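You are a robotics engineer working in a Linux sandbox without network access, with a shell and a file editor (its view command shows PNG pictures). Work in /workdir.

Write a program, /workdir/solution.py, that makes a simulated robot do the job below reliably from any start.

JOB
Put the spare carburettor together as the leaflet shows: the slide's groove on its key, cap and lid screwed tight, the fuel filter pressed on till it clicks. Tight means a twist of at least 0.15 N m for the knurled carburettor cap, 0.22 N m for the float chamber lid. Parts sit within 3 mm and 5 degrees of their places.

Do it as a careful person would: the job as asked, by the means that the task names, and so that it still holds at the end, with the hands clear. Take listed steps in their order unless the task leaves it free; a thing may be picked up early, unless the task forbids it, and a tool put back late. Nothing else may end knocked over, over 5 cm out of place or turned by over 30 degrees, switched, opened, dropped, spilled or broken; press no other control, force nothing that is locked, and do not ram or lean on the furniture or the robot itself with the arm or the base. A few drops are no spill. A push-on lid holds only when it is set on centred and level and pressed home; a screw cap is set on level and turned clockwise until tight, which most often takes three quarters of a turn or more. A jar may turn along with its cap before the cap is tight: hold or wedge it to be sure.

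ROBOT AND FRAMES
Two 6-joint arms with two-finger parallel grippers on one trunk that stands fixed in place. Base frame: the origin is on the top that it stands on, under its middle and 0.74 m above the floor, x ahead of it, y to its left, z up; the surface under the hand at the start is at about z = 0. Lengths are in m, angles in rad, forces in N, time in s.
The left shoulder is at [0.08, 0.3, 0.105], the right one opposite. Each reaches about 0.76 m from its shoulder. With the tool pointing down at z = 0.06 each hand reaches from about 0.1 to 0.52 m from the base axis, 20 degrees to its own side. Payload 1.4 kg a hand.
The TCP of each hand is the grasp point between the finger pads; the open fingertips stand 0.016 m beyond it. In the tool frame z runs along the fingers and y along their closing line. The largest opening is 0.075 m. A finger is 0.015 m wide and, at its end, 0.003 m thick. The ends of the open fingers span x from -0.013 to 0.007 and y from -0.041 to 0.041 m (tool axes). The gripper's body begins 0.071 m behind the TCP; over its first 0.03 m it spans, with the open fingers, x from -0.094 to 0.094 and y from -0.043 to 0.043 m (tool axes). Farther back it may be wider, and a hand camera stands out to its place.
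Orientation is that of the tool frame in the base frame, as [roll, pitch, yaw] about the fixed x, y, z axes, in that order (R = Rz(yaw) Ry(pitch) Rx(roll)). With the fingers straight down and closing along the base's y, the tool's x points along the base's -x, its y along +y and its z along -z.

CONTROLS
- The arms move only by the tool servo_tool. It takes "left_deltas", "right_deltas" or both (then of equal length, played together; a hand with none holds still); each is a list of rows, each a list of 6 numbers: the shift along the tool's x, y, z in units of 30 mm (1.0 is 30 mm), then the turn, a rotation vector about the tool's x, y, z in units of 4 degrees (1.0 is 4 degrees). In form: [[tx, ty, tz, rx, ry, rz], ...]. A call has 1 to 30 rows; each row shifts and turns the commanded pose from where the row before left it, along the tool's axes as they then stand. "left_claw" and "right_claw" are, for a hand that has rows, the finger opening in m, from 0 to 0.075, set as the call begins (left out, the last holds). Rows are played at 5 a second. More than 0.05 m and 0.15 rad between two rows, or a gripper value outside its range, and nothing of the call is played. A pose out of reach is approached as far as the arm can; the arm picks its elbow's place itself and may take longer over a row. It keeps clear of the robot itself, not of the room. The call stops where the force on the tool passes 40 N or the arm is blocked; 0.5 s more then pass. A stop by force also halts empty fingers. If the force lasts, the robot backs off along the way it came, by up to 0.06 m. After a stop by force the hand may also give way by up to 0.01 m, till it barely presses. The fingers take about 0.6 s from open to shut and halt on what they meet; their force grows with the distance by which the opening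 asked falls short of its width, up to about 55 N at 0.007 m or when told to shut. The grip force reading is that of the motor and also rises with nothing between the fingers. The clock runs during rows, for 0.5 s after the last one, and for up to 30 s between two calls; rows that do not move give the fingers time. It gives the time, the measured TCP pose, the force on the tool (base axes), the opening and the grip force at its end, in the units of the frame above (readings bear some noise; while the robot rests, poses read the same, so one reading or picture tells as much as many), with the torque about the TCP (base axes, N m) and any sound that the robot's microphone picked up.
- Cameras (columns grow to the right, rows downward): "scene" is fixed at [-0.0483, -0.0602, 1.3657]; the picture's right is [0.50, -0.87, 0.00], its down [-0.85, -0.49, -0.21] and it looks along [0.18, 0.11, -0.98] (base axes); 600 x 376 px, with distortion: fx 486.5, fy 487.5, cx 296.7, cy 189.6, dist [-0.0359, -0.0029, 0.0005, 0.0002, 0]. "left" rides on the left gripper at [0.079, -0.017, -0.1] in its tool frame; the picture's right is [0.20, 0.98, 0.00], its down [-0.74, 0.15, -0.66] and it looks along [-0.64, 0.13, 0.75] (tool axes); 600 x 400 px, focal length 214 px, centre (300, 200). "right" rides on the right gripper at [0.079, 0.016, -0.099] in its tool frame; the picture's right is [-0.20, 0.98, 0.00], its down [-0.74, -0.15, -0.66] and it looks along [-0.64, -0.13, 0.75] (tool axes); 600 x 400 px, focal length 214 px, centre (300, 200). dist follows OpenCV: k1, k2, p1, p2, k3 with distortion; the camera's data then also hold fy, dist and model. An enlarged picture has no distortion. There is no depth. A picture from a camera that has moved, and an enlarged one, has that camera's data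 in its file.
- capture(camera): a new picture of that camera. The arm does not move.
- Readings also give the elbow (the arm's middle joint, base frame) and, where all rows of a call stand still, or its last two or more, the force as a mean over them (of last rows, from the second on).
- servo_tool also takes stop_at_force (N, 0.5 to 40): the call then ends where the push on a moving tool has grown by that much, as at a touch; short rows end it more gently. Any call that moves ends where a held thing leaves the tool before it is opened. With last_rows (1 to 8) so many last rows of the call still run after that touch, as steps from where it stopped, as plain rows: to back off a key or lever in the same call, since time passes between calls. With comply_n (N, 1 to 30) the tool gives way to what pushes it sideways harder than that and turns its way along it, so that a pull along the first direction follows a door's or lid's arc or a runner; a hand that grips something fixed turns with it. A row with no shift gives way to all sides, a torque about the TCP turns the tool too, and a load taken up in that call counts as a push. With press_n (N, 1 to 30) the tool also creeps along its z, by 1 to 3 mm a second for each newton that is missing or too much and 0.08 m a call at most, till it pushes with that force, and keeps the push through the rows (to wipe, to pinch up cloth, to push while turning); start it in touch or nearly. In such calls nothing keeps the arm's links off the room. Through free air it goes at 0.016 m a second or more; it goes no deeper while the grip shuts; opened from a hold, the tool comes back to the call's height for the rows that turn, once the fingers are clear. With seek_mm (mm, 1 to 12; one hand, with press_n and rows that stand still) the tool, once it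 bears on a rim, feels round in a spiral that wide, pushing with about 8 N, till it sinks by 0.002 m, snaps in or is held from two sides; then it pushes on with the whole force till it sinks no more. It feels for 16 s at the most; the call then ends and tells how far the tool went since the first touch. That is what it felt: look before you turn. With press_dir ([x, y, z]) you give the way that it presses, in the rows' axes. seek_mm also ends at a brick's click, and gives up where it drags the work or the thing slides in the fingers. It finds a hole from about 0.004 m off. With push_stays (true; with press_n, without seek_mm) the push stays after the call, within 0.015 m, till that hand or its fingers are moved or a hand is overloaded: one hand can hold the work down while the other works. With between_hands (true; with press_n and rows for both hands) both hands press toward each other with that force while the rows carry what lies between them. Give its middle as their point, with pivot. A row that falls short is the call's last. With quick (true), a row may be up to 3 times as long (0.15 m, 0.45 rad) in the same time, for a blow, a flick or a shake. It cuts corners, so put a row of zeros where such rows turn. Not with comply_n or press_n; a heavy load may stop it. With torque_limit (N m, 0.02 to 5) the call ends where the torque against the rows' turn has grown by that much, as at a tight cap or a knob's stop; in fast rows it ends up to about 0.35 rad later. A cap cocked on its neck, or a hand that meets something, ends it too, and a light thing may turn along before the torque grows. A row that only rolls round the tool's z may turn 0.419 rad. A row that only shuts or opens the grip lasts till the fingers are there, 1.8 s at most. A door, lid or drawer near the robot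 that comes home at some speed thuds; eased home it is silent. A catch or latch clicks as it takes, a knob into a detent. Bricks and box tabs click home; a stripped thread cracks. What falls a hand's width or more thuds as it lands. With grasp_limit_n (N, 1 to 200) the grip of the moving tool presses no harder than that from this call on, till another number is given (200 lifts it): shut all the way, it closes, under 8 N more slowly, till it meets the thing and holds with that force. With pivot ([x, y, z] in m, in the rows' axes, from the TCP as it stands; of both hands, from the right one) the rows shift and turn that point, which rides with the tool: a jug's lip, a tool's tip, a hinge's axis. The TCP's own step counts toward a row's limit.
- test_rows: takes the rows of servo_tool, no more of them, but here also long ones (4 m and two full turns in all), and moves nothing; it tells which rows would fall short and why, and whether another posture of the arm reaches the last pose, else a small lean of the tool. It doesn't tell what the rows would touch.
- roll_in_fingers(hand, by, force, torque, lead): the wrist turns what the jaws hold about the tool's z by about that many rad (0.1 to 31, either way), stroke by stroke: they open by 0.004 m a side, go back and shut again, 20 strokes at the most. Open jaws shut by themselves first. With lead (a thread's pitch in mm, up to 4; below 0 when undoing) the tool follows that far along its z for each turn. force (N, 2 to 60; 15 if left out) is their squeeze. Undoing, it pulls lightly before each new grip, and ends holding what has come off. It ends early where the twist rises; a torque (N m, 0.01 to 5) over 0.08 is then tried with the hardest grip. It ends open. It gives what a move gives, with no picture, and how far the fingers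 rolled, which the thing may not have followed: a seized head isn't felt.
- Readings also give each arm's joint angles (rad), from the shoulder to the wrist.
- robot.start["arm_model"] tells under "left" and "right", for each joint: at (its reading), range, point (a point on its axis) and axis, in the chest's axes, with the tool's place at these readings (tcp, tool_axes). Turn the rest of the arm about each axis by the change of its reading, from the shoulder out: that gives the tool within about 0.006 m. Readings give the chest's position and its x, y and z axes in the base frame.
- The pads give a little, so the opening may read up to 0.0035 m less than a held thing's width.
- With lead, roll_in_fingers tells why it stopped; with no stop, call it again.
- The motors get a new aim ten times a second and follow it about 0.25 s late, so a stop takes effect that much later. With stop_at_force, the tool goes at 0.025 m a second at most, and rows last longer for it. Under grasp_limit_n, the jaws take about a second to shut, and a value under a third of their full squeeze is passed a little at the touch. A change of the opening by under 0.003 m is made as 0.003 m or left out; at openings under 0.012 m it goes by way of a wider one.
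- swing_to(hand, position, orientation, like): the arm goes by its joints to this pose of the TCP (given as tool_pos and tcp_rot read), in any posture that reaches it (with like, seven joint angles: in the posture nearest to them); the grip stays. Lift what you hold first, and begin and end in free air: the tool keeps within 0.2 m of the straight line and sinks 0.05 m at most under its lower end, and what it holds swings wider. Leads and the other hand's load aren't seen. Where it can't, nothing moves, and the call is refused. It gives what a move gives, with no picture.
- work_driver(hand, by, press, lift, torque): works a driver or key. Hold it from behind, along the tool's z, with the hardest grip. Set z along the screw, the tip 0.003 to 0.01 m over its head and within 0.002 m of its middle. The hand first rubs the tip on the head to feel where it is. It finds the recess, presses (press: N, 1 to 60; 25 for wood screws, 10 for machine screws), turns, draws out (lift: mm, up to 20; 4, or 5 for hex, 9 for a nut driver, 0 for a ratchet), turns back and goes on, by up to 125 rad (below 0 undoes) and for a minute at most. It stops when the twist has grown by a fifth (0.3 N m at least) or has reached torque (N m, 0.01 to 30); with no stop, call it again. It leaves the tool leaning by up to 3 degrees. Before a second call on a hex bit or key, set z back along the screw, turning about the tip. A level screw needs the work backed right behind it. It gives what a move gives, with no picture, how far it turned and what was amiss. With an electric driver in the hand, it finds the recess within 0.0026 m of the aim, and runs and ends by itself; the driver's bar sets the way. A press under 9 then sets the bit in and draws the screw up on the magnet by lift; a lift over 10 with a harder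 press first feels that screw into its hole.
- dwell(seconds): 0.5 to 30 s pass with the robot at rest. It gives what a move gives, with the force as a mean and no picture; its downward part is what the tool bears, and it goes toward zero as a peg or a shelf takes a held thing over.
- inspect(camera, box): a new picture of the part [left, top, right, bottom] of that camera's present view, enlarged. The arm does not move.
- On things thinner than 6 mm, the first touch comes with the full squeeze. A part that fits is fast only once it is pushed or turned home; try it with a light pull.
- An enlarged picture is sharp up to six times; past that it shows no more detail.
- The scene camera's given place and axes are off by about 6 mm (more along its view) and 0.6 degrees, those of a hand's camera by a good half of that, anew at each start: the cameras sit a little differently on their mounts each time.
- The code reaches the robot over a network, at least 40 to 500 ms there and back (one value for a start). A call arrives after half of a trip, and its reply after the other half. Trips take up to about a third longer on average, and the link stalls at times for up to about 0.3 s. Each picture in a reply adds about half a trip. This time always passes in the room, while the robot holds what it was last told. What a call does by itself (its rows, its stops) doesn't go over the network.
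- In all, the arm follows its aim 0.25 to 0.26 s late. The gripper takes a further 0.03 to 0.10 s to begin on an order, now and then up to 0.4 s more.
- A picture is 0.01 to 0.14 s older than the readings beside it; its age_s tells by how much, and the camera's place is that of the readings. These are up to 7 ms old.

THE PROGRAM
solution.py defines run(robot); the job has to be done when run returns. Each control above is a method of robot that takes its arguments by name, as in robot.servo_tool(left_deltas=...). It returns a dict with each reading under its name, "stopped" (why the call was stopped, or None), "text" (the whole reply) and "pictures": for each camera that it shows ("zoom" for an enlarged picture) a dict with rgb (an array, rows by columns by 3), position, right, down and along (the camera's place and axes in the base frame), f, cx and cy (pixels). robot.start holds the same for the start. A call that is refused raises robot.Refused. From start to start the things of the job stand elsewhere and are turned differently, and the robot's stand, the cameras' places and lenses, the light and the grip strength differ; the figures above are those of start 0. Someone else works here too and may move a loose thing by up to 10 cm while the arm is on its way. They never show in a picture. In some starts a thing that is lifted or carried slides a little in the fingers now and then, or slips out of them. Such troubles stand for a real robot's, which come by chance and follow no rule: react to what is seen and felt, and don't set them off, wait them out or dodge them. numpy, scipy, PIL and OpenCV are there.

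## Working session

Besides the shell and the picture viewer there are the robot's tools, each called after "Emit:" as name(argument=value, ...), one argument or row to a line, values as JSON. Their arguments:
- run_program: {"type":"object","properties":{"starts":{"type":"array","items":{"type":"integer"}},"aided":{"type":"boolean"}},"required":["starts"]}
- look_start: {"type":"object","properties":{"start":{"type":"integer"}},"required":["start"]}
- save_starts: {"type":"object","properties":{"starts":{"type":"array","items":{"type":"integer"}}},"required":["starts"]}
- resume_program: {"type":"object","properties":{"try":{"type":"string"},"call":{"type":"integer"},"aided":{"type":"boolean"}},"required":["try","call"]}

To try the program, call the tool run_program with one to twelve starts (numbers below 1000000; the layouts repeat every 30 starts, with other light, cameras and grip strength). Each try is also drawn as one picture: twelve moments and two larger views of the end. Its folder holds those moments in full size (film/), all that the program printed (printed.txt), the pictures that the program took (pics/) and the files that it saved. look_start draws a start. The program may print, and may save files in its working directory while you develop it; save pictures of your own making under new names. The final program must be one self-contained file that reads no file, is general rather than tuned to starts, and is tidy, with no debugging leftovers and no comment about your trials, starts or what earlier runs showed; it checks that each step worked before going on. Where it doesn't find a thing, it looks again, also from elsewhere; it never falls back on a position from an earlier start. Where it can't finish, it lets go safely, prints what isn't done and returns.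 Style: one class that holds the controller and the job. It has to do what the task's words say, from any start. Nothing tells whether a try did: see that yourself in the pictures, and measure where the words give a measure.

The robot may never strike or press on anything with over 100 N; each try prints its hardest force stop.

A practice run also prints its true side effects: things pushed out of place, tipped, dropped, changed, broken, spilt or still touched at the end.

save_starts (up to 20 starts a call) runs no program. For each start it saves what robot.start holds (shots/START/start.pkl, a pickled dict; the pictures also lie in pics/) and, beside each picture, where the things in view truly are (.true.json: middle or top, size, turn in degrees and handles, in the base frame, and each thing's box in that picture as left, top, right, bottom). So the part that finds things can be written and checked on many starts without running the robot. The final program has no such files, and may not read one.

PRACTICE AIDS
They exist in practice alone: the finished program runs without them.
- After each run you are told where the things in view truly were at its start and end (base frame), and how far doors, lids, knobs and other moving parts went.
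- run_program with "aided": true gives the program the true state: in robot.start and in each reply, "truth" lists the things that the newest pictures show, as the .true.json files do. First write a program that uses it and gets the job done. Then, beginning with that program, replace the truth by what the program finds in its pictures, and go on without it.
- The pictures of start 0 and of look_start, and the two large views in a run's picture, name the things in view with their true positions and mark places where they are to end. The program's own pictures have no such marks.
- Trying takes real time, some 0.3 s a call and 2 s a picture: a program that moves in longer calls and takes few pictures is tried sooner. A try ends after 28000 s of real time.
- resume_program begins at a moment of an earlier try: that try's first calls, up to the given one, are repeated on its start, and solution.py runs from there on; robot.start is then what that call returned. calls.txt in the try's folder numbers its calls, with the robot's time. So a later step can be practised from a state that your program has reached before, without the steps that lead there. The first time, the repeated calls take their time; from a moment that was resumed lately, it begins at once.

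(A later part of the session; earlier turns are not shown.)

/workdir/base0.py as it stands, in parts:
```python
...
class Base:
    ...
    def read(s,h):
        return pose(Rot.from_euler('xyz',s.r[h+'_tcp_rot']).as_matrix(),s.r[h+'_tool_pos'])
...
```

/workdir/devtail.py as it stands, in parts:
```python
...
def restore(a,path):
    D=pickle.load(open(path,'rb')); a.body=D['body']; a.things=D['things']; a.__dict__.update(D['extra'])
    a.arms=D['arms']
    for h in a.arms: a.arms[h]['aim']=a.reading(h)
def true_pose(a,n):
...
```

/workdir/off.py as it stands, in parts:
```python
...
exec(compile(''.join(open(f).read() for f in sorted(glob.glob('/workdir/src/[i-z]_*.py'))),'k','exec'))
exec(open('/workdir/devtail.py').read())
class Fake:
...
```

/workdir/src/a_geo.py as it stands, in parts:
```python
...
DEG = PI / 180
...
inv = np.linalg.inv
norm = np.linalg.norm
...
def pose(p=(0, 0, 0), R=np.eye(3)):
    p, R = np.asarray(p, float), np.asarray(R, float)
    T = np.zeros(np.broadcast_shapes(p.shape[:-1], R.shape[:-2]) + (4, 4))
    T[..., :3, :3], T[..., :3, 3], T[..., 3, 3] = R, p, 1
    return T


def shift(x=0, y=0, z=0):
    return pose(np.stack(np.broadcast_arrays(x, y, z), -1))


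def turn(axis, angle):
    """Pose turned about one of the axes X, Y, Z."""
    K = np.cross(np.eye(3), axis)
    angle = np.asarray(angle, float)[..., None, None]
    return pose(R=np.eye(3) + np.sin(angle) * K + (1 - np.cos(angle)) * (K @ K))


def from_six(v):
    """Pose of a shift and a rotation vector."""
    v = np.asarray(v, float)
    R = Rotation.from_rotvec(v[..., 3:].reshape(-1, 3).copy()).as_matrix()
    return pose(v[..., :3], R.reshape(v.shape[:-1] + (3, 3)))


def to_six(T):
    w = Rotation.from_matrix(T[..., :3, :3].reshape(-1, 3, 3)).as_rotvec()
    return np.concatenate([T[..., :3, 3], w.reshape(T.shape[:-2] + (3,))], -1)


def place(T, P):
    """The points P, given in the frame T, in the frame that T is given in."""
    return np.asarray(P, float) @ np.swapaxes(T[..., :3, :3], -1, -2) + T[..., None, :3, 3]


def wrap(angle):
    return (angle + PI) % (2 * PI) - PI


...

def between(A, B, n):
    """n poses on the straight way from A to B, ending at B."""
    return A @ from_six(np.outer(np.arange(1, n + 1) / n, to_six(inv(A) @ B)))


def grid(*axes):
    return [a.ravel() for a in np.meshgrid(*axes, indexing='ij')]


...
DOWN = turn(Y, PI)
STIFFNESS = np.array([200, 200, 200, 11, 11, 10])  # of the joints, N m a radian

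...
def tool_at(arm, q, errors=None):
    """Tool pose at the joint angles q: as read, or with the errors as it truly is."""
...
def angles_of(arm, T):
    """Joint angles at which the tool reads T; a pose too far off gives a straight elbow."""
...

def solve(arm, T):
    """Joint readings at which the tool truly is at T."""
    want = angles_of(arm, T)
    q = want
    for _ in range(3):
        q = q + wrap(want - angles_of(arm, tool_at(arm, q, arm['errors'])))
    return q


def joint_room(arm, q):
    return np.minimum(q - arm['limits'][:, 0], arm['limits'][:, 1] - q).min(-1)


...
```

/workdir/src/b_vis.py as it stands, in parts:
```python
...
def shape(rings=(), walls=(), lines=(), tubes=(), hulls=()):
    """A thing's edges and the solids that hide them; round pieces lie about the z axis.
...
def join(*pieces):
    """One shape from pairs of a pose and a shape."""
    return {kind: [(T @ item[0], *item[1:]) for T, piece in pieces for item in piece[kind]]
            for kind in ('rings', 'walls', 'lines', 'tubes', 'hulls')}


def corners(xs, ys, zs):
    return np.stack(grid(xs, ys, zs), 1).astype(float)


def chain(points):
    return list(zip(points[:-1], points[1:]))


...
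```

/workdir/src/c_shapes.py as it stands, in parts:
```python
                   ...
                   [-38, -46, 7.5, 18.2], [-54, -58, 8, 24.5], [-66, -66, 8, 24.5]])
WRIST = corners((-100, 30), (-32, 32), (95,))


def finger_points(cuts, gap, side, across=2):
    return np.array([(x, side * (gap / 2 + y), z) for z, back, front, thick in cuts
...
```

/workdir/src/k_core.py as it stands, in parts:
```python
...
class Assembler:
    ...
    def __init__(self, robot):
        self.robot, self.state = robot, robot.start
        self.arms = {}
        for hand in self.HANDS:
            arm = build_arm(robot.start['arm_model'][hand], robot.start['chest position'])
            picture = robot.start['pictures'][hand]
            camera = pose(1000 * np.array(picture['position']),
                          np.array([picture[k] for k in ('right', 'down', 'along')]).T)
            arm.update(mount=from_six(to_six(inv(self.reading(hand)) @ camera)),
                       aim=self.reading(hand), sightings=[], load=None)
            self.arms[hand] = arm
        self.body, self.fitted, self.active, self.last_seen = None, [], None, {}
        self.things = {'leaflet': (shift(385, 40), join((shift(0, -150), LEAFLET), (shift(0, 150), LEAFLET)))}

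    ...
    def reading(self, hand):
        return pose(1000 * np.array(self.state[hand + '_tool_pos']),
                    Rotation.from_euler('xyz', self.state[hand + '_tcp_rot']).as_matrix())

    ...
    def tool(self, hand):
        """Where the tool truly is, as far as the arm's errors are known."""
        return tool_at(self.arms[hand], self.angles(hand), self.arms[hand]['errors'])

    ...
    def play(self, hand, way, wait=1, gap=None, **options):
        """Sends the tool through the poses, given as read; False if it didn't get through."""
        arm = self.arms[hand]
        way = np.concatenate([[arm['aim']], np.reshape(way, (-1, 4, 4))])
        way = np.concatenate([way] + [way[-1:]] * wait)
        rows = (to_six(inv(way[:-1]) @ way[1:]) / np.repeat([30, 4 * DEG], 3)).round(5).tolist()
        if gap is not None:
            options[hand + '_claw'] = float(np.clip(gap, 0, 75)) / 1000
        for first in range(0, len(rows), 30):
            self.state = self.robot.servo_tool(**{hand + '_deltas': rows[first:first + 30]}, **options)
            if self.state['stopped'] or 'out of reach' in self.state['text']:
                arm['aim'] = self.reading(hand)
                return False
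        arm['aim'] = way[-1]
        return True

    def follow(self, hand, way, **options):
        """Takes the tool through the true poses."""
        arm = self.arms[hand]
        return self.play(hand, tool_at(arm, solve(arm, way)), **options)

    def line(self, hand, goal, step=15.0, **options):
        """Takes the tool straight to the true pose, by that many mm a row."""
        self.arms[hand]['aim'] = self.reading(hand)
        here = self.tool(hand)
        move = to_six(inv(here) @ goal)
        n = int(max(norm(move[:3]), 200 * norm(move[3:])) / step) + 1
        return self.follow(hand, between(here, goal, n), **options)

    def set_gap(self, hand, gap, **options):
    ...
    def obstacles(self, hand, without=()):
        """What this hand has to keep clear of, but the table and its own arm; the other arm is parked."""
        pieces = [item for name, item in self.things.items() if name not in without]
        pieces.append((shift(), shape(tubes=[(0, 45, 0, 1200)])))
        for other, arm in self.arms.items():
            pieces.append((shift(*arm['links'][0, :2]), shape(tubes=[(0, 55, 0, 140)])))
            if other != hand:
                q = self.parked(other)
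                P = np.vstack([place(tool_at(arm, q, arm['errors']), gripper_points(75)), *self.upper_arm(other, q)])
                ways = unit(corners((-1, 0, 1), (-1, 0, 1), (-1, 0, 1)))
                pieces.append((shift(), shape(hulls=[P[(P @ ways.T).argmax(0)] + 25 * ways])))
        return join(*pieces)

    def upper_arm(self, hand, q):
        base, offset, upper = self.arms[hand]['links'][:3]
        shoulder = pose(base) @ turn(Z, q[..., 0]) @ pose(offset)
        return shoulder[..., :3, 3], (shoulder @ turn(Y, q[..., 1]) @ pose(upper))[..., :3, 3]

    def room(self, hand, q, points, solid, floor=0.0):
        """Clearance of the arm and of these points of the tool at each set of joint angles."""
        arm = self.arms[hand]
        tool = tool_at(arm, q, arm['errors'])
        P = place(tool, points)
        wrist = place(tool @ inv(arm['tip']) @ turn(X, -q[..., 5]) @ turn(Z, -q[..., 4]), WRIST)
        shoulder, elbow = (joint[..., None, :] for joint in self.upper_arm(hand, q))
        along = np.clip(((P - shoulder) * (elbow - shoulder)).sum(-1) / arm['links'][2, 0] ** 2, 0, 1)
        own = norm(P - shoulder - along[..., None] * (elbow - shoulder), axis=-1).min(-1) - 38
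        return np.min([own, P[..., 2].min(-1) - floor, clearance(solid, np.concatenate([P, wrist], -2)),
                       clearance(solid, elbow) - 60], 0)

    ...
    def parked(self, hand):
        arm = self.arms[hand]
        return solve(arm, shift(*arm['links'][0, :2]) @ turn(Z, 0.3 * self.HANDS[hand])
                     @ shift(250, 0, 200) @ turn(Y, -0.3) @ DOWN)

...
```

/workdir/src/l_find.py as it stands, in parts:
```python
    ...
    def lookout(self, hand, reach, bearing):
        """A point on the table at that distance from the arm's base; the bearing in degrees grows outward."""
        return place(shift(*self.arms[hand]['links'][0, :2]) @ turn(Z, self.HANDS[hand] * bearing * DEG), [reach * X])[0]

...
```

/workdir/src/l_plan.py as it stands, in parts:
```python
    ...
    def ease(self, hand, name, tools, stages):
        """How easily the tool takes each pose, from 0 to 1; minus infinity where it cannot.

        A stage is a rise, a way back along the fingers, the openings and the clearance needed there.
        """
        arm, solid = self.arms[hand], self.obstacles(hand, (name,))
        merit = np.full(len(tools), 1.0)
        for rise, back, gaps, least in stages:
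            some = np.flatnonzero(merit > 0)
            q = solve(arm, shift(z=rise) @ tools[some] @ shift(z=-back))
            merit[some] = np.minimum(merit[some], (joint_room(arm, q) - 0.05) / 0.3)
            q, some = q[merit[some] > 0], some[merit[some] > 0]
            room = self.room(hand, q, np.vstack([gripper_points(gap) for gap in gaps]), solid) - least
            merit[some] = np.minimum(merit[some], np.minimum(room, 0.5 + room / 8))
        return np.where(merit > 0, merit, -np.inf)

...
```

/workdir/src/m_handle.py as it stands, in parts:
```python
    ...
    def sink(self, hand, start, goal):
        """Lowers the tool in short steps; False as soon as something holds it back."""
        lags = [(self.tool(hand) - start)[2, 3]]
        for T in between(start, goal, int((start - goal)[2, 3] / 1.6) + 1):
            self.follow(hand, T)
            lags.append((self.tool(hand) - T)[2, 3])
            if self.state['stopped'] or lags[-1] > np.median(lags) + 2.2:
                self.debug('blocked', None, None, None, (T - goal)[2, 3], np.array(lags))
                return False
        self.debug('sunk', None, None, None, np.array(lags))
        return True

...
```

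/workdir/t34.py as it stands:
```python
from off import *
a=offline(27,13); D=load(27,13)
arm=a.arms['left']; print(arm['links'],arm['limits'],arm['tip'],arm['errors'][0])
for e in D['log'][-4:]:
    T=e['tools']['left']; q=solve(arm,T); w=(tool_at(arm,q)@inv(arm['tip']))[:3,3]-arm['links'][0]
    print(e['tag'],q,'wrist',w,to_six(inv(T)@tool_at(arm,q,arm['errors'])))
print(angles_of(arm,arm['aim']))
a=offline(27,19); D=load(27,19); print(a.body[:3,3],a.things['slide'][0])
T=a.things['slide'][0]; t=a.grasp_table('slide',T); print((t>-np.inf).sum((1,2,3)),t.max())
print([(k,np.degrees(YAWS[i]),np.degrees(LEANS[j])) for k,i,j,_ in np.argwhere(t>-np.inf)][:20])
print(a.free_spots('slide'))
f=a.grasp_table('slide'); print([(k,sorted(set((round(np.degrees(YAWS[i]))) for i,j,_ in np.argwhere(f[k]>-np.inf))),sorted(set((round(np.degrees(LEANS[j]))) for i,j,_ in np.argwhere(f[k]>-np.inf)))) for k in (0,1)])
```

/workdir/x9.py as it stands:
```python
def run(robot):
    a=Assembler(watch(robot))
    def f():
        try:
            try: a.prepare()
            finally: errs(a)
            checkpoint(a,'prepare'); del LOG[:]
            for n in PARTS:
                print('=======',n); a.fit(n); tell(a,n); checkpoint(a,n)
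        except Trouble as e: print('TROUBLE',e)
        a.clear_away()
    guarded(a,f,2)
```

```bash
cd /workdir; cat > ed.py <<'EOF'
def sub(path, old, new):
    s=open(path).read(); assert s.count(old)==1, (path, s.count(old), old[:70]); open(path,'w').write(s.replace(old,new))
def cut(path, a, b, new):
    s=open(path).read(); i=s.index(a); j=s.index(b,i+1) if b else len(s); open(path,'w').write(s[:i]+new+s[j:])
EOF
python3 - <<'EOF'
from ed import *
# --- arm model
sub('src/a_geo.py',"STIFFNESS = np.array([200, 200, 200, 11, 11, 10])","STIFFNESS = np.array([280, 280, 280, 13.3, 13.3, 10])")
cut('src/a_geo.py','def solve(arm, T):','def joint_room','''def base_of(arm):
    """Where the arm's base truly is."""
    return pose(arm['links'][0]) @ from_six(arm['errors'][0])


def solve(arm, T):
    """Joint readings at which the tool truly is at T."""
    back = pose(arm['links'][0]) @ inv(base_of(arm))
    want = angles_of(arm, back @ T)
    q = want
    for _ in range(3):
        q = q + wrap(want - angles_of(arm, back @ tool_at(arm, q, arm['errors'])))
    return q


def upper_arm(arm, q):
    """The places of the shoulder and the elbow."""
    flaws = from_six(arm['errors'][1])
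    shoulder = base_of(arm) @ turn(Z, q[..., 0]) @ pose(arm['links'][1]) @ flaws
    return shoulder[..., :3, 3], (shoulder @ turn(Y, q[..., 1]) @ pose(arm['links'][2]))[..., :3, 3]


''')
cut('src/k_core.py','    def upper_arm(','    def room(','')
sub('src/k_core.py','*self.upper_arm(other, q)','*upper_arm(arm, q)')
sub('src/k_core.py','in self.upper_arm(hand, q))','in upper_arm(arm, q))')
sub('src/k_core.py','''        pieces.append((shift(), shape(tubes=[(0, 45, 0, 1200)])))
        for other, arm in self.arms.items():
            pieces.append((shift(*arm['links'][0, :2]), shape(tubes=[(0, 55, 0, 140)])))
''','''        pieces.append((shift(*np.mean([base_of(arm)[:2, 3] for arm in self.arms.values()], 0)), POLE))
        for other, arm in self.arms.items():
            pieces.append((shift(*base_of(arm)[:2, 3]), ARM_BASE))
''')
sub('src/c_shapes.py',"WRIST = corners((-100, 30), (-32, 32), (95,))\n","""WRIST = corners((-100, 30), (-32, 32), (95,))
ARM_BASE = shape(tubes=[(0, 55, 0, 140)])
POLE = join((shift(-60), shape(tubes=[(0, 45, 0, 1200)])))
""")
sub('src/k_core.py',"return solve(arm, shift(*arm['links'][0, :2]) @ turn(Z, 0.3 * self.HANDS[hand])","return solve(arm, shift(*base_of(arm)[:2, 3]) @ turn(Z, 0.3 * self.HANDS[hand])")
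sub('src/l_find.py',"""        return place(shift(*self.arms[hand]['links'][0, :2]) @ turn(Z, self.HANDS[hand] * bearing * DEG), [reach * X])[0]""",
"""        base = shift(*base_of(self.arms[hand])[:2, 3])
        return place(base @ turn(Z, self.HANDS[hand] * bearing * DEG), [reach * X])[0]""")
# rows that are too long are split
sub('src/k_core.py','''        way = np.concatenate([[arm['aim']], np.reshape(way, (-1, 4, 4))])
        way = np.concatenate([way] + [way[-1:]] * wait)
        rows = (to_six(inv(way[:-1]) @ way[1:]) / np.repeat([30, 4 * DEG], 3)).round(5).tolist()
''','''        way = np.concatenate([[arm['aim']], np.reshape(way, (-1, 4, 4))])
        way = np.concatenate([way[:1]] + [steps(A, B, 45, 0.145) for A, B in chain(way)] + [way[-1:]] * wait)
        rows = (to_six(inv(way[:-1]) @ way[1:]) / np.repeat([30, 4 * DEG], 3)).round(5).tolist()
''')
cut('src/a_geo.py','def between(A, B, n):','def grid(','''def steps(A, B, length, angle):
    """Poses on the straight way from A to B, ending at B, at most that far and that turned apart."""
    move = to_six(inv(A) @ B)
    n = int(max(norm(move[:3]) / length, norm(move[3:]) / angle)) + 1
    return A @ from_six(np.outer(np.arange(1, n + 1) / n, move))


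''')
sub('src/k_core.py','''        here = self.tool(hand)
        move = to_six(inv(here) @ goal)
        n = int(max(norm(move[:3]), 200 * norm(move[3:])) / step) + 1
        return self.follow(hand, between(here, goal, n), **options)
''','''        return self.follow(hand, steps(self.tool(hand), goal, step, step / 200), **options)
''')
sub('src/m_handle.py',"for T in between(start, goal, int((start - goal)[2, 3] / 1.6) + 1):","for T in steps(start, goal, 1.6, 0.1):")
# goals that could not be reached are avoided
sub('src/k_core.py','''        arm['aim'] = self.reading(hand)
        return way is not None and self.play(hand, tool_at(arm, way), wait=2)
''','''        arm['aim'] = self.reading(hand)
        there = way is not None and self.play(hand, tool_at(arm, way), wait=2)
        if not there:
            arm['snags'].append(goal)
        return there
''')
sub('src/k_core.py',"sightings=[], load=None)","sightings=[], snags=[], load=None)")
sub('src/l_plan.py','''            q, some = q[merit[some] > 0], some[merit[some] > 0]
''','''            for snag in arm['snags']:
                merit[some[norm(q - snag, axis=1) < 0.3]] = 0
            q, some = q[merit[some] > 0], some[merit[some] > 0]
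''')
sub('devtail.py',"    for h in a.arms: a.arms[h]['aim']=a.reading(h)","    for h in a.arms: a.arms[h]['aim']=a.reading(h); a.arms[h].setdefault('snags',[])")
EOF
grep -n "links'\]\[0" src/*.py | cut -c1-170; python3 t34.py | head -22; python3 sh.py 27 2 'held needle,lying needle' '0:6'
```

```text
src/a_geo.py:133:    base, (offset, upper, fore, drop) = arm['links'][0], arm['links'][1:5, 0]
src/a_geo.py:151:    return pose(arm['links'][0]) @ from_six(arm['errors'][0])
src/a_geo.py:156:    back = pose(arm['links'][0]) @ inv(base_of(arm))
src/k_core.py:256:            bearing = np.arctan2(*(guess[:3, 3] - arm['links'][0])[1::-1])
src/k_core.py:279:        bearing = np.arctan2(*(point - self.arms[hand]['links'][0])[1::-1])
src/l_plan.py:63:            merit = np.minimum(room, 70) - np.abs(norm((P - arm['links'][0])[:, :2], axis=1) - 290) / 5 - np.abs(P[:, 1]) / 20
[[ 59.9  300.   105.  ]
 [ 20.     0.     0.  ]
 [264.08   0.     0.  ]
 [252.26   0.     0.  ]
 [ 74.07   0.     0.  ]
 [  0.     0.     0.  ]] [[-3.02  2.58]
 [-3.11  0.49]
 [-0.2   2.81]
 [-1.3   1.78]
 [-1.54  1.54]
 [-2.06  2.06]] [[  0.     0.     1.   166.24]
 [  0.     1.     0.    -0.03]
 [ -1.     0.     0.   -43.96]
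 [  0.     0.     0.     1.  ]] [-31.31 -35.    -0.72   0.01  -0.02   0.08]
spot [ 0.47 -1.83  1.92  1.46 -0.04 -0.58] wrist [182.96  92.43 158.01] [ 0. -0. -0.  0.  0. -0.]
lying slide [-0.43 -1.72  2.    1.53  0.17  0.6 ] wrist [186.58 -85.59 118.01] [-0.  0. -0.  0. -0. -0.]
spot [-0.44 -1.77  1.95  1.51  0.06  0.61] wrist [187.22 -87.83 140.67] [-0.  0. -0.  0. -0. -0.]
lying slide [-0.32 -2.48  2.28  1.29  0.41 -1.19] wrist [ 88.8  -29.35 146.98] [ 0.  0.  0.  0.  0. -0.]
[-0.   -1.14  1.07  1.63 -0.   -0.01]
[289.31 127.79   0.  ] [[ -1.     0.    -0.01 162.15]
 [  0.     1.     0.01  16.52]
 [  0.01   0.01  -1.    33.16]
6
```

View /workdir/v/a.png

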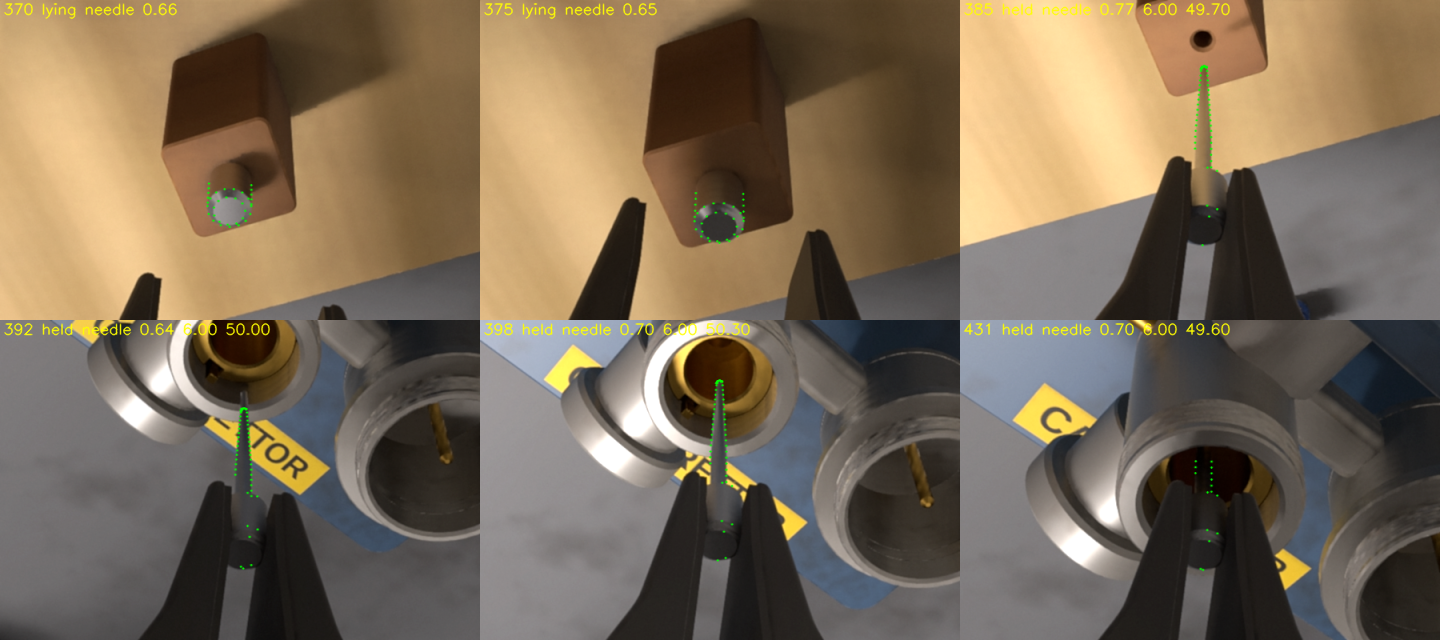

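```bash
cd /workdir && ls && wc -l src/*.py devtail.py x9.py && cat src/a_geo.py src/b_vis.py
```

```text
base0.py
carb1.py
dev.py
devtail.py
dv.py
ed.py
kin.py
lg.sh
mk.sh
mont.py
off.py
old
pics
pm.py
runs
sh.py
shots
solution.py
src
start0
t1.py
t10.py
t11.py
t12.py
t13.py
t14.py
t15.py
t16.py
t17.py
t18.py
t19.py
t2.py
t20.py
t21.py
t22.py
t23.py
t24.py
t25.py
t26.py
t27.py
t28.py
t29.py
t3.py
t30.py
t31.py
t32.py
t33.py
t34.py
t35.py
t4.py
t5.py
t6.py
t7.py
t8.py
t9.py
v
vis0.py
x1.py
x10.py
x2.py
x3.py
x4.py
x5.py
x6.py
x7.py
x8.py
x9.py
  191 src/a_geo.py
  219 src/b_vis.py
  118 src/c_shapes.py
  136 src/d_parts.py
  153 src/e_find.py
  294 src/k_core.py
  102 src/l_find.py
  104 src/l_plan.py
  324 src/m_handle.py
   69 src/n_job.py
  119 devtail.py
   12 x9.py
 1841 total
"""Puts the spare carburettor together with two arms and their hand cameras.

Lengths are in mm and angles in rad; poses are 4 x 4 matrices and may be stacked.
"""
import cv2
import numpy as np
from scipy.sparse.csgraph import dijkstra
from scipy.spatial import ConvexHull
from scipy.spatial.transform import Rotation

PI = np.pi
DEG = PI / 180
X, Y, Z = np.eye(3)
inv = np.linalg.inv
norm = np.linalg.norm


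# ------------------------------------------------------------------ poses

def pose(p=(0, 0, 0), R=np.eye(3)):
    p, R = np.asarray(p, float), np.asarray(R, float)
    T = np.zeros(np.broadcast_shapes(p.shape[:-1], R.shape[:-2]) + (4, 4))
    T[..., :3, :3], T[..., :3, 3], T[..., 3, 3] = R, p, 1
    return T


def shift(x=0, y=0, z=0):
    return pose(np.stack(np.broadcast_arrays(x, y, z), -1))


def turn(axis, angle):
    """Pose turned about one of the axes X, Y, Z."""
    K = np.cross(np.eye(3), axis)
    angle = np.asarray(angle, float)[..., None, None]
    return pose(R=np.eye(3) + np.sin(angle) * K + (1 - np.cos(angle)) * (K @ K))


def from_six(v):
    """Pose of a shift and a rotation vector."""
    v = np.asarray(v, float)
    R = Rotation.from_rotvec(v[..., 3:].reshape(-1, 3).copy()).as_matrix()
    return pose(v[..., :3], R.reshape(v.shape[:-1] + (3, 3)))


def to_six(T):
    w = Rotation.from_matrix(T[..., :3, :3].reshape(-1, 3, 3)).as_rotvec()
    return np.concatenate([T[..., :3, 3], w.reshape(T.shape[:-2] + (3,))], -1)


def place(T, P):
    """The points P, given in the frame T, in the frame that T is given in."""
    return np.asarray(P, float) @ np.swapaxes(T[..., :3, :3], -1, -2) + T[..., None, :3, 3]


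def wrap(angle):
    return (angle + PI) % (2 * PI) - PI


def unit(v):
    return v / (norm(v, axis=-1, keepdims=True) + 1e-12)


def ring(radius, z, n=24):
    a = (np.arange(n) + 0.5) * 2 * PI / n
    return np.c_[radius * np.cos(a), radius * np.sin(a), np.full(n, z)]


def tilt_of(T):
    return np.arccos(np.clip(T[..., 2, 2], -1, 1))


def steps(A, B, length, angle):
    """Poses on the straight way from A to B, ending at B, at most that far and that turned apart."""
    move = to_six(inv(A) @ B)
    n = int(max(norm(move[:3]) / length, norm(move[3:]) / angle)) + 1
    return A @ from_six(np.outer(np.arange(1, n + 1) / n, move))


def grid(*axes):
    return [a.ravel() for a in np.meshgrid(*axes, indexing='ij')]


# ------------------------------------------------------------------ arm model

JOINT_AXES = (Z, Y, Y, Y, Z, X)
TOOL_AXES = np.array([[0., 0, 1], [0, 1, 0], [-1, 0, 0]])
DOWN = turn(Y, PI)
STIFFNESS = np.array([280, 280, 280, 13.3, 13.3, 10])  # of the joints, N m a radian

# Expected size of the errors of an arm: a small pose before each joint and behind the
# last one, then the parts of each joint's error that go with the sine and the cosine.
ERROR_SIZE = np.array([[20, 20, 1.5, .012, .012, .04]]
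                      + [[.25, .25, .25, *(.0012 + .03 * axis)] for axis in JOINT_AXES[1:]]
                      + [[.6, .6, .6, .003, .003, .003]] + [[.002] * 6] * 2)


def build_arm(model, chest):
    """Link lengths and joint limits from the robot's own description."""
    joints = [0, 1, 3, 4, 5, 6]
    P = 1000 * (np.array(model['point'])[joints] + chest)
    axes = np.array(model['axis'])[joints]
    tool = from_six(to_six(pose(1000 * (np.array(model['tcp']) + chest),
                                np.array(model['tool_axes']).T)))
    wrist = P[5] + axes[5] * ((P[4] - P[5]) @ axes[5])
    links = [np.r_[P[0, :2], P[1, 2]], norm((P[1] - P[0])[:2]) * X]
    links += [norm(a - b) * X for a, b in ((P[2], P[1]), (P[3], P[2]), (wrist, P[3]))] + [0 * X]
    tip = pose(TOOL_AXES @ tool[:3, :3].T @ (tool[:3, 3] - wrist), TOOL_AXES)
    arm = dict(links=np.array(links), tip=tip, errors=np.zeros(ERROR_SIZE.shape))
    q = angles_of(arm, tool)
    moved = to_six(tool_at(arm, q + 0.01 * np.eye(6)) @ inv(tool_at(arm, q)))[:, 3:]
    signs = np.sign((moved * axes).sum(1))[:, None]
    play = np.array(model['range'])[joints] - np.array(model['at'])[joints, None]
    arm['limits'] = np.sort(q[:, None] + signs * play)
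    return arm


def tool_at(arm, q, errors=None):
    """Tool pose at the joint angles q: as read, or with the errors as it truly is."""
    T = np.eye(4)
    if errors is not None:
        q = q + errors[..., 7, :] * np.sin(q) + errors[..., 8, :] * np.cos(q)
        flaws = from_six(errors[..., :7, :])
    for k, axis in enumerate(JOINT_AXES):
        T = T @ pose(arm['links'][k])
        if errors is not None:
            T = T @ flaws[..., k, :, :]
        T = T @ turn(axis, q[..., k])
    return T @ arm['tip'] if errors is None else T @ flaws[..., 6, :, :] @ arm['tip']


def angles_of(arm, T):
    """Joint angles at which the tool reads T; a pose too far off gives a straight elbow."""
    base, (offset, upper, fore, drop) = arm['links'][0], arm['links'][1:5, 0]
    wrist = T @ inv(arm['tip'])
    w = wrist[..., :3, 3] - base
    swing = np.arctan2(w[..., 1], w[..., 0])
    R = (turn(Z, -swing) @ wrist)[..., :3, :3]
    pitch = wrap(np.arctan2(-R[..., 2, 0], R[..., 0, 0]) - 1) + 1
    out = np.hypot(w[..., 0], w[..., 1]) - offset - drop * np.cos(pitch)
    down = -w[..., 2] - drop * np.sin(pitch)
    elbow = np.arccos(np.clip((out ** 2 + down ** 2 - upper ** 2 - fore ** 2)
                              / (2 * upper * fore), -1, 1))
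    lift = np.arctan2(down, out) - np.arctan2(fore * np.sin(elbow), upper + fore * np.cos(elbow))
    return np.stack([swing, lift, elbow, pitch - lift - elbow,
                     np.arcsin(np.clip(R[..., 1, 0], -1, 1)),
                     np.arctan2(-R[..., 1, 2], R[..., 1, 1])], -1)


def base_of(arm):
    """Where the arm's base truly is."""
    return pose(arm['links'][0]) @ from_six(arm['errors'][0])


def solve(arm, T):
    """Joint readings at which the tool truly is at T."""
    back = pose(arm['links'][0]) @ inv(base_of(arm))
    want = angles_of(arm, back @ T)
    q = want
    for _ in range(3):
        q = q + wrap(want - angles_of(arm, back @ tool_at(arm, q, arm['errors'])))
    return q


def upper_arm(arm, q):
    """The places of the shoulder and the elbow."""
    flaws = from_six(arm['errors'][1])
    shoulder = base_of(arm) @ turn(Z, q[..., 0]) @ pose(arm['links'][1]) @ flaws
    return shoulder[..., :3, 3], (shoulder @ turn(Y, q[..., 1]) @ pose(arm['links'][2]))[..., :3, 3]


def joint_room(arm, q):
    return np.minimum(q - arm['limits'][:, 0], arm['limits'][:, 1] - q).min(-1)


def fit_errors(arm, sightings):
    """The arm's errors that best explain where the camera was seen to be.

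    A sighting holds the joint angles, the seen thing's pose in the tool frame, its pose in
    the world, and the expected error of the six numbers.
    """
    q, seen, known, spread = (np.array(part) for part in zip(*sightings))
    x = (arm['errors'] / ERROR_SIZE).ravel()
    probes = np.r_[np.zeros((1, x.size)), 0.01 * np.eye(x.size)]
    for _ in range(4):
        errors = (x + probes).reshape(-1, 1, *ERROR_SIZE.shape) * ERROR_SIZE
        miss = to_six(inv(known) @ tool_at(arm, q, errors) @ seen) / spread
        weight = (1 + (miss[0] ** 2).mean(1, keepdims=True) / 4) ** -0.5
        miss = (miss * weight).reshape(len(probes), -1)
        A = (miss[1:] - miss[0]) / 0.01
        x = x - np.linalg.solve(A @ A.T + np.eye(x.size), A @ miss[0] + x)
    return x.reshape(ERROR_SIZE.shape) * ERROR_SIZE


# ------------------------------------------------------------------ shapes and their edges

def shape(rings=(), walls=(), lines=(), tubes=(), hulls=()):
    """A thing's edges and the solids that hide them; round pieces lie about the z axis.

    rings: (radius, z, side), with side 1 or -1 for the near or the far half alone;
    walls: (radius, z, radius, z); lines: pairs of points; tubes: (inner radius, outer
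    radius, bottom, top); hulls: sets of corner points.
    """
    own = np.eye(4)
    return dict(rings=[(own, *r) for r in rings], walls=[(own, *w) for w in walls],
                lines=[(own, np.array(ends, float)) for ends in lines],
                tubes=[(own, *t) for t in tubes],
                hulls=[(own, np.unique(ConvexHull(h).equations.round(6), axis=0)) for h in hulls])


def join(*pieces):
    """One shape from pairs of a pose and a shape."""
    return {kind: [(T @ item[0], *item[1:]) for T, piece in pieces for item in piece[kind]]
            for kind in ('rings', 'walls', 'lines', 'tubes', 'hulls')}


def corners(xs, ys, zs):
    return np.stack(grid(xs, ys, zs), 1).astype(float)


def chain(points):
    return list(zip(points[:-1], points[1:]))


def hidden(solid, P, eye, slack=0.25):
    """Which of the points P the shape hides from the eye."""
    reach = norm(eye - P, axis=1)
    rays = (eye - P) / reach[:, None]
    out = np.zeros(len(P), bool)
    for T, inner, outer, bottom, top in solid['tubes']:
        o, d = (P - T[:3, 3]) @ T[:3, :3], rays @ T[:3, :3] + 1e-9
        flat = (d[:, :2] ** 2).sum(1)
        mid = -(o[:, :2] * d[:, :2]).sum(1) / flat
        half_out, half_in = (np.sqrt(np.maximum(mid ** 2 - ((o[:, :2] ** 2).sum(1) - r * r) / flat, 0))
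                             for r in (outer - slack, inner + slack))
        ends = np.sort((np.array([bottom + slack, top - slack]) - o[:, 2:]) / d[:, 2:])
        enter = np.maximum(np.maximum(mid - half_out, ends[:, 0]), 0)
        leave = np.minimum(np.minimum(mid + half_out, ends[:, 1]), reach)
        out |= (leave > enter) & ((inner == 0) | (enter < mid - half_in) | (leave > mid + half_in))
    for T, planes in solid['hulls']:
        o, d = (P - T[:3, 3]) @ T[:3, :3], rays @ T[:3, :3] @ planes[:, :3].T + 1e-9
        t = -(o @ planes[:, :3].T + planes[:, 3] + slack) / d
        out |= (np.minimum(np.where(d > 0, t, np.inf).min(1), reach)
                > np.maximum(np.where(d < 0, t, 0).max(1), 0))
    return out


def outline(thing, eye, spacing):
    """Points and directions of the edges that the thing shows to the eye, in its own frame."""
    points, ways = [], []

    def add_line(T, a, b):
        n = max(2, int(norm(b - a) / spacing))
        points.append(place(T, a + np.outer((np.arange(n) + 0.5) / n, b - a)))
        ways.append(np.tile(T[:3, :3] @ unit(b - a), (n, 1)))

    for T, radius, z, side in thing['rings']:
        P = ring(radius, z, max(8, int(2 * PI * radius / spacing)))
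        P = P[side * ((place(inv(T), [eye]) - P) * P)[:, :2].sum(1) >= 0]
        points.append(place(T, P))
        ways.append(unit(np.cross(Z, P)) @ T[:3, :3].T)
    for T, r0, z0, r1, z1 in thing['walls']:
        e = place(inv(T), [eye])[0]
        level = (r0 + (r1 - r0) * (e[2] - z0) / (z1 - z0)) / (np.hypot(*e[:2]) + 1e-9)
        if abs(level) < 0.95:
            for a in np.arctan2(e[1], e[0]) + np.arccos(level) * np.array([1, -1]):
                out = np.array([np.cos(a), np.sin(a), 0])
                add_line(T, r0 * out + z0 * Z, r1 * out + z1 * Z)
    for T, ends in thing['lines']:
        add_line(T, *ends)
    points, ways = np.vstack(points), np.vstack(ways)
    shown = ~hidden(thing, points, eye)
    return points[shown], ways[shown]


# ------------------------------------------------------------------ pictures

def make_view(picture, camera, cover):
    """A picture with its camera's pose and the shape of whatever stands before the lens."""
    rgb = picture['rgb'].astype(np.float32) / 255
    return dict(rgb=rgb, soft=cv2.GaussianBlur(np.sqrt(rgb + 0.01), (0, 0), 0.8), camera=camera,
                f=picture['f'], centre=np.array([picture['cx'], picture['cy']]) - 0.5, cover=cover)


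def project(view, P):
    Q = (P - view['camera'][:3, 3]) @ view['camera'][:3, :3]
    return Q[..., :2] / np.maximum(Q[..., 2:], 1) * view['f'] + view['centre']


def ground(view, uv, z):
    """Where the rays through the pixels meet the level z."""
    uv = np.atleast_2d(uv)
    rays = np.c_[(uv - view['centre']) / view['f'], np.ones(len(uv))] @ view['camera'][:3, :3].T
    eye = view['camera'][:3, 3]
    return eye + rays * (z - eye[2]) / np.minimum(rays[:, 2:], -1e-3)


def sample(image, uv):
    uv = uv.astype(np.float32)
    return cv2.remap(image, uv[..., 0], uv[..., 1], cv2.INTER_LINEAR, borderMode=cv2.BORDER_REPLICATE)


def in_sight(view, P):
    uv = project(view, P)
    inside = (uv > 2).all(1) & (uv < np.array(view['rgb'].shape[1::-1]) - 3).all(1)
    return inside & ~hidden(view['cover'], P, view['camera'][:3, 3], -1.0)


def edges_in(view, thing, T, spacing):
    """The thing's visible edge points: in the world, in the picture, and their normals there."""
    P, ways = outline(thing, place(inv(T), [view['camera'][:3, 3]])[0], spacing)
    P, ways = place(T, P), ways @ T[:3, :3].T
    shown = in_sight(view, P)
    P, ways = P[shown], ways[shown]
    uv = project(view, P)
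    return P, uv, unit(project(view, P + 0.1 * ways) - uv) @ np.array([[0, 1], [-1, 0]])


def nearest_edge(view, uv, normals, sigma):
    """Offset along each normal to the likeliest edge in the picture, and a weight for it."""
    reach = np.ceil(2.5 * sigma) + 2
    steps = np.arange(-reach, reach + 0.1, 0.5)
    spots = uv[:, None] + steps[:, None] * normals[:, None]
    along = (normals @ np.array([[0, 1], [-1, 0]]))[:, None]
    line = sum(sample(view['soft'], spots + k * along) for k in (-1.5, 0, 1.5)) / 3
    slope, steps = norm(line[:, 4:] - line[:, :-4], axis=2) / 2, steps[3:-3]
    mid = slope[:, 1:-1]
    peaks = (mid > slope[:, :-2]) & (mid >= slope[:, 2:])
    merit = peaks * mid / (mid + 0.03) * np.exp(-0.5 * (steps / sigma) ** 2)
    i, j = np.arange(len(uv)), merit.argmax(1)
    a, b, c = slope[i, j], slope[i, j + 1], slope[i, j + 2]
    found = merit[i, j] > 0
    offset = steps[j] + 0.25 * (a - c) / np.minimum(a - 2 * b + c, -1e-9)
    return found * offset, found * b * b / (b * b + 0.015 ** 2)


def edge_terms(view, thing, T, sigma, spacing):
    """Edge points, their miss in sigmas, its change with a shift of each point, and weights."""
    P, uv, normals = edges_in(view, thing, T, spacing)
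    if len(P) == 0:
        return P, np.zeros(0), P, np.zeros(0)
    R = view['camera'][:3, :3]
    Q = (P - view['camera'][:3, 3]) @ R
    pixels = max(1.0, sigma * view['f'] / np.median(Q[:, 2]))
    offset, weight = nearest_edge(view, uv, normals, pixels)
    change = np.c_[normals, -(normals * Q[:, :2]).sum(1) / Q[:, 2]] * view['f'] / Q[:, 2:]
    return P, offset / pixels, change @ R.T / pixels, weight


def match(view, thing, T, sigma, spacing):
    """How well the shape's edges lie on the picture's as it stands, from 0 to 1."""
    _, miss, _, weight = edge_terms(view, thing, T, sigma, spacing)
    return (weight / (1 + 4 * miss ** 2)).sum() / (len(miss) + 4)


def fit_edges(views, thing, T, sigmas, leeway=(20, 20, 20, .3, .3, .3), spacing=1.0):
    """Moves the shape from T onto its edges in the views; gives the pose and a score in 0..1.

    sigmas: how far off (mm) edges are looked for in each round; leeway: how far the pose
    is expected to lie from T, in world axes.
    """
    start, stiff = T, 1 / np.array(leeway, float) ** 2
    things = thing if isinstance(thing, list) else [thing] * len(views)
    for sigma in sigmas:
        terms = [edge_terms(view, shown, T, sigma, spacing) for view, shown in zip(views, things)]
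        P, miss, change, weight = (np.concatenate(part) for part in zip(*terms))
        if len(P) < 12:
            return start, 0.0
        A = np.c_[change, np.cross(P - T[:3, 3], change)]
        gone = np.r_[T[:3, 3] - start[:3, 3], to_six(T @ inv(start))[3:]]
        step = np.zeros(6)
        for _ in range(5):
            w = weight / (1 + 4 * (miss - A @ step) ** 2)
            step = np.linalg.solve((A.T * w) @ A + np.diag(stiff), (A.T * w) @ miss - stiff * gone)
        T = pose(T[:3, 3] + step[:3], from_six(step)[:3, :3] @ T[:3, :3])
    return T, w.mean()


def edge_maps(view, pixels):
    """How clear an edge of each of twelve directions is, on a grid that is that many pixels wide."""
    small = cv2.resize(view['soft'], None, fx=1 / pixels, fy=1 / pixels, interpolation=cv2.INTER_AREA)
    du, dv = (cv2.Sobel(small, -1, k, 1 - k, scale=1 / 8) for k in (1, 0))
    maps = []
    for a in np.arange(12) * PI / 12:
        across, along = norm(du * np.cos(a) + dv * np.sin(a), axis=2), norm(dv * np.cos(a) - du * np.sin(a), axis=2)
        clear = np.maximum(across - 1.5 * along, 0)
        maps.append(cv2.blur(cv2.dilate(np.float32(clear / (clear + 0.015)), np.ones((3, 3))), (3, 3)))
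    return np.array(maps)


def slide_about(view, thing, guesses, reach, grain=0.6):
    """Shifts each guess, level and by up to reach mm, to where it best matches the edges.

    Gives the shifted poses, the best first.
    """
    pixels = max(1.0, grain * view['f'] / norm(guesses[0][:3, 3] - view['camera'][:3, 3]))
    n = int(reach / grain)
    maps = np.pad(edge_maps(view, pixels), ((0, 0), (n + 1, n + 1), (n + 1, n + 1)))
    windows = np.lib.stride_tricks.sliding_window_view(maps, (2 * n + 1, 2 * n + 1), (1, 2))
    found = []
    for T in guesses:
        P, uv, normals = edges_in(view, thing, T, 3 * grain)
        if len(P) < 12:
            continue
        way = np.round(np.arctan2(normals[:, 1], normals[:, 0]) * 12 / PI).astype(int) % 12
        u, v = ((uv.T + 0.5) / pixels + 1).astype(int)
        merit = windows[way, v, u].sum(0) / (len(P) + 5)
        moved = (np.array(np.unravel_index(merit.argmax(), merit.shape))[::-1] - n) * pixels
        middle = P.mean(0)
        found.append((merit.max(), pose(ground(view, project(view, middle) + moved, middle[2])[0] - middle) @ T))
    return [T for _, T in sorted(found, key=lambda item: -item[0])]
```

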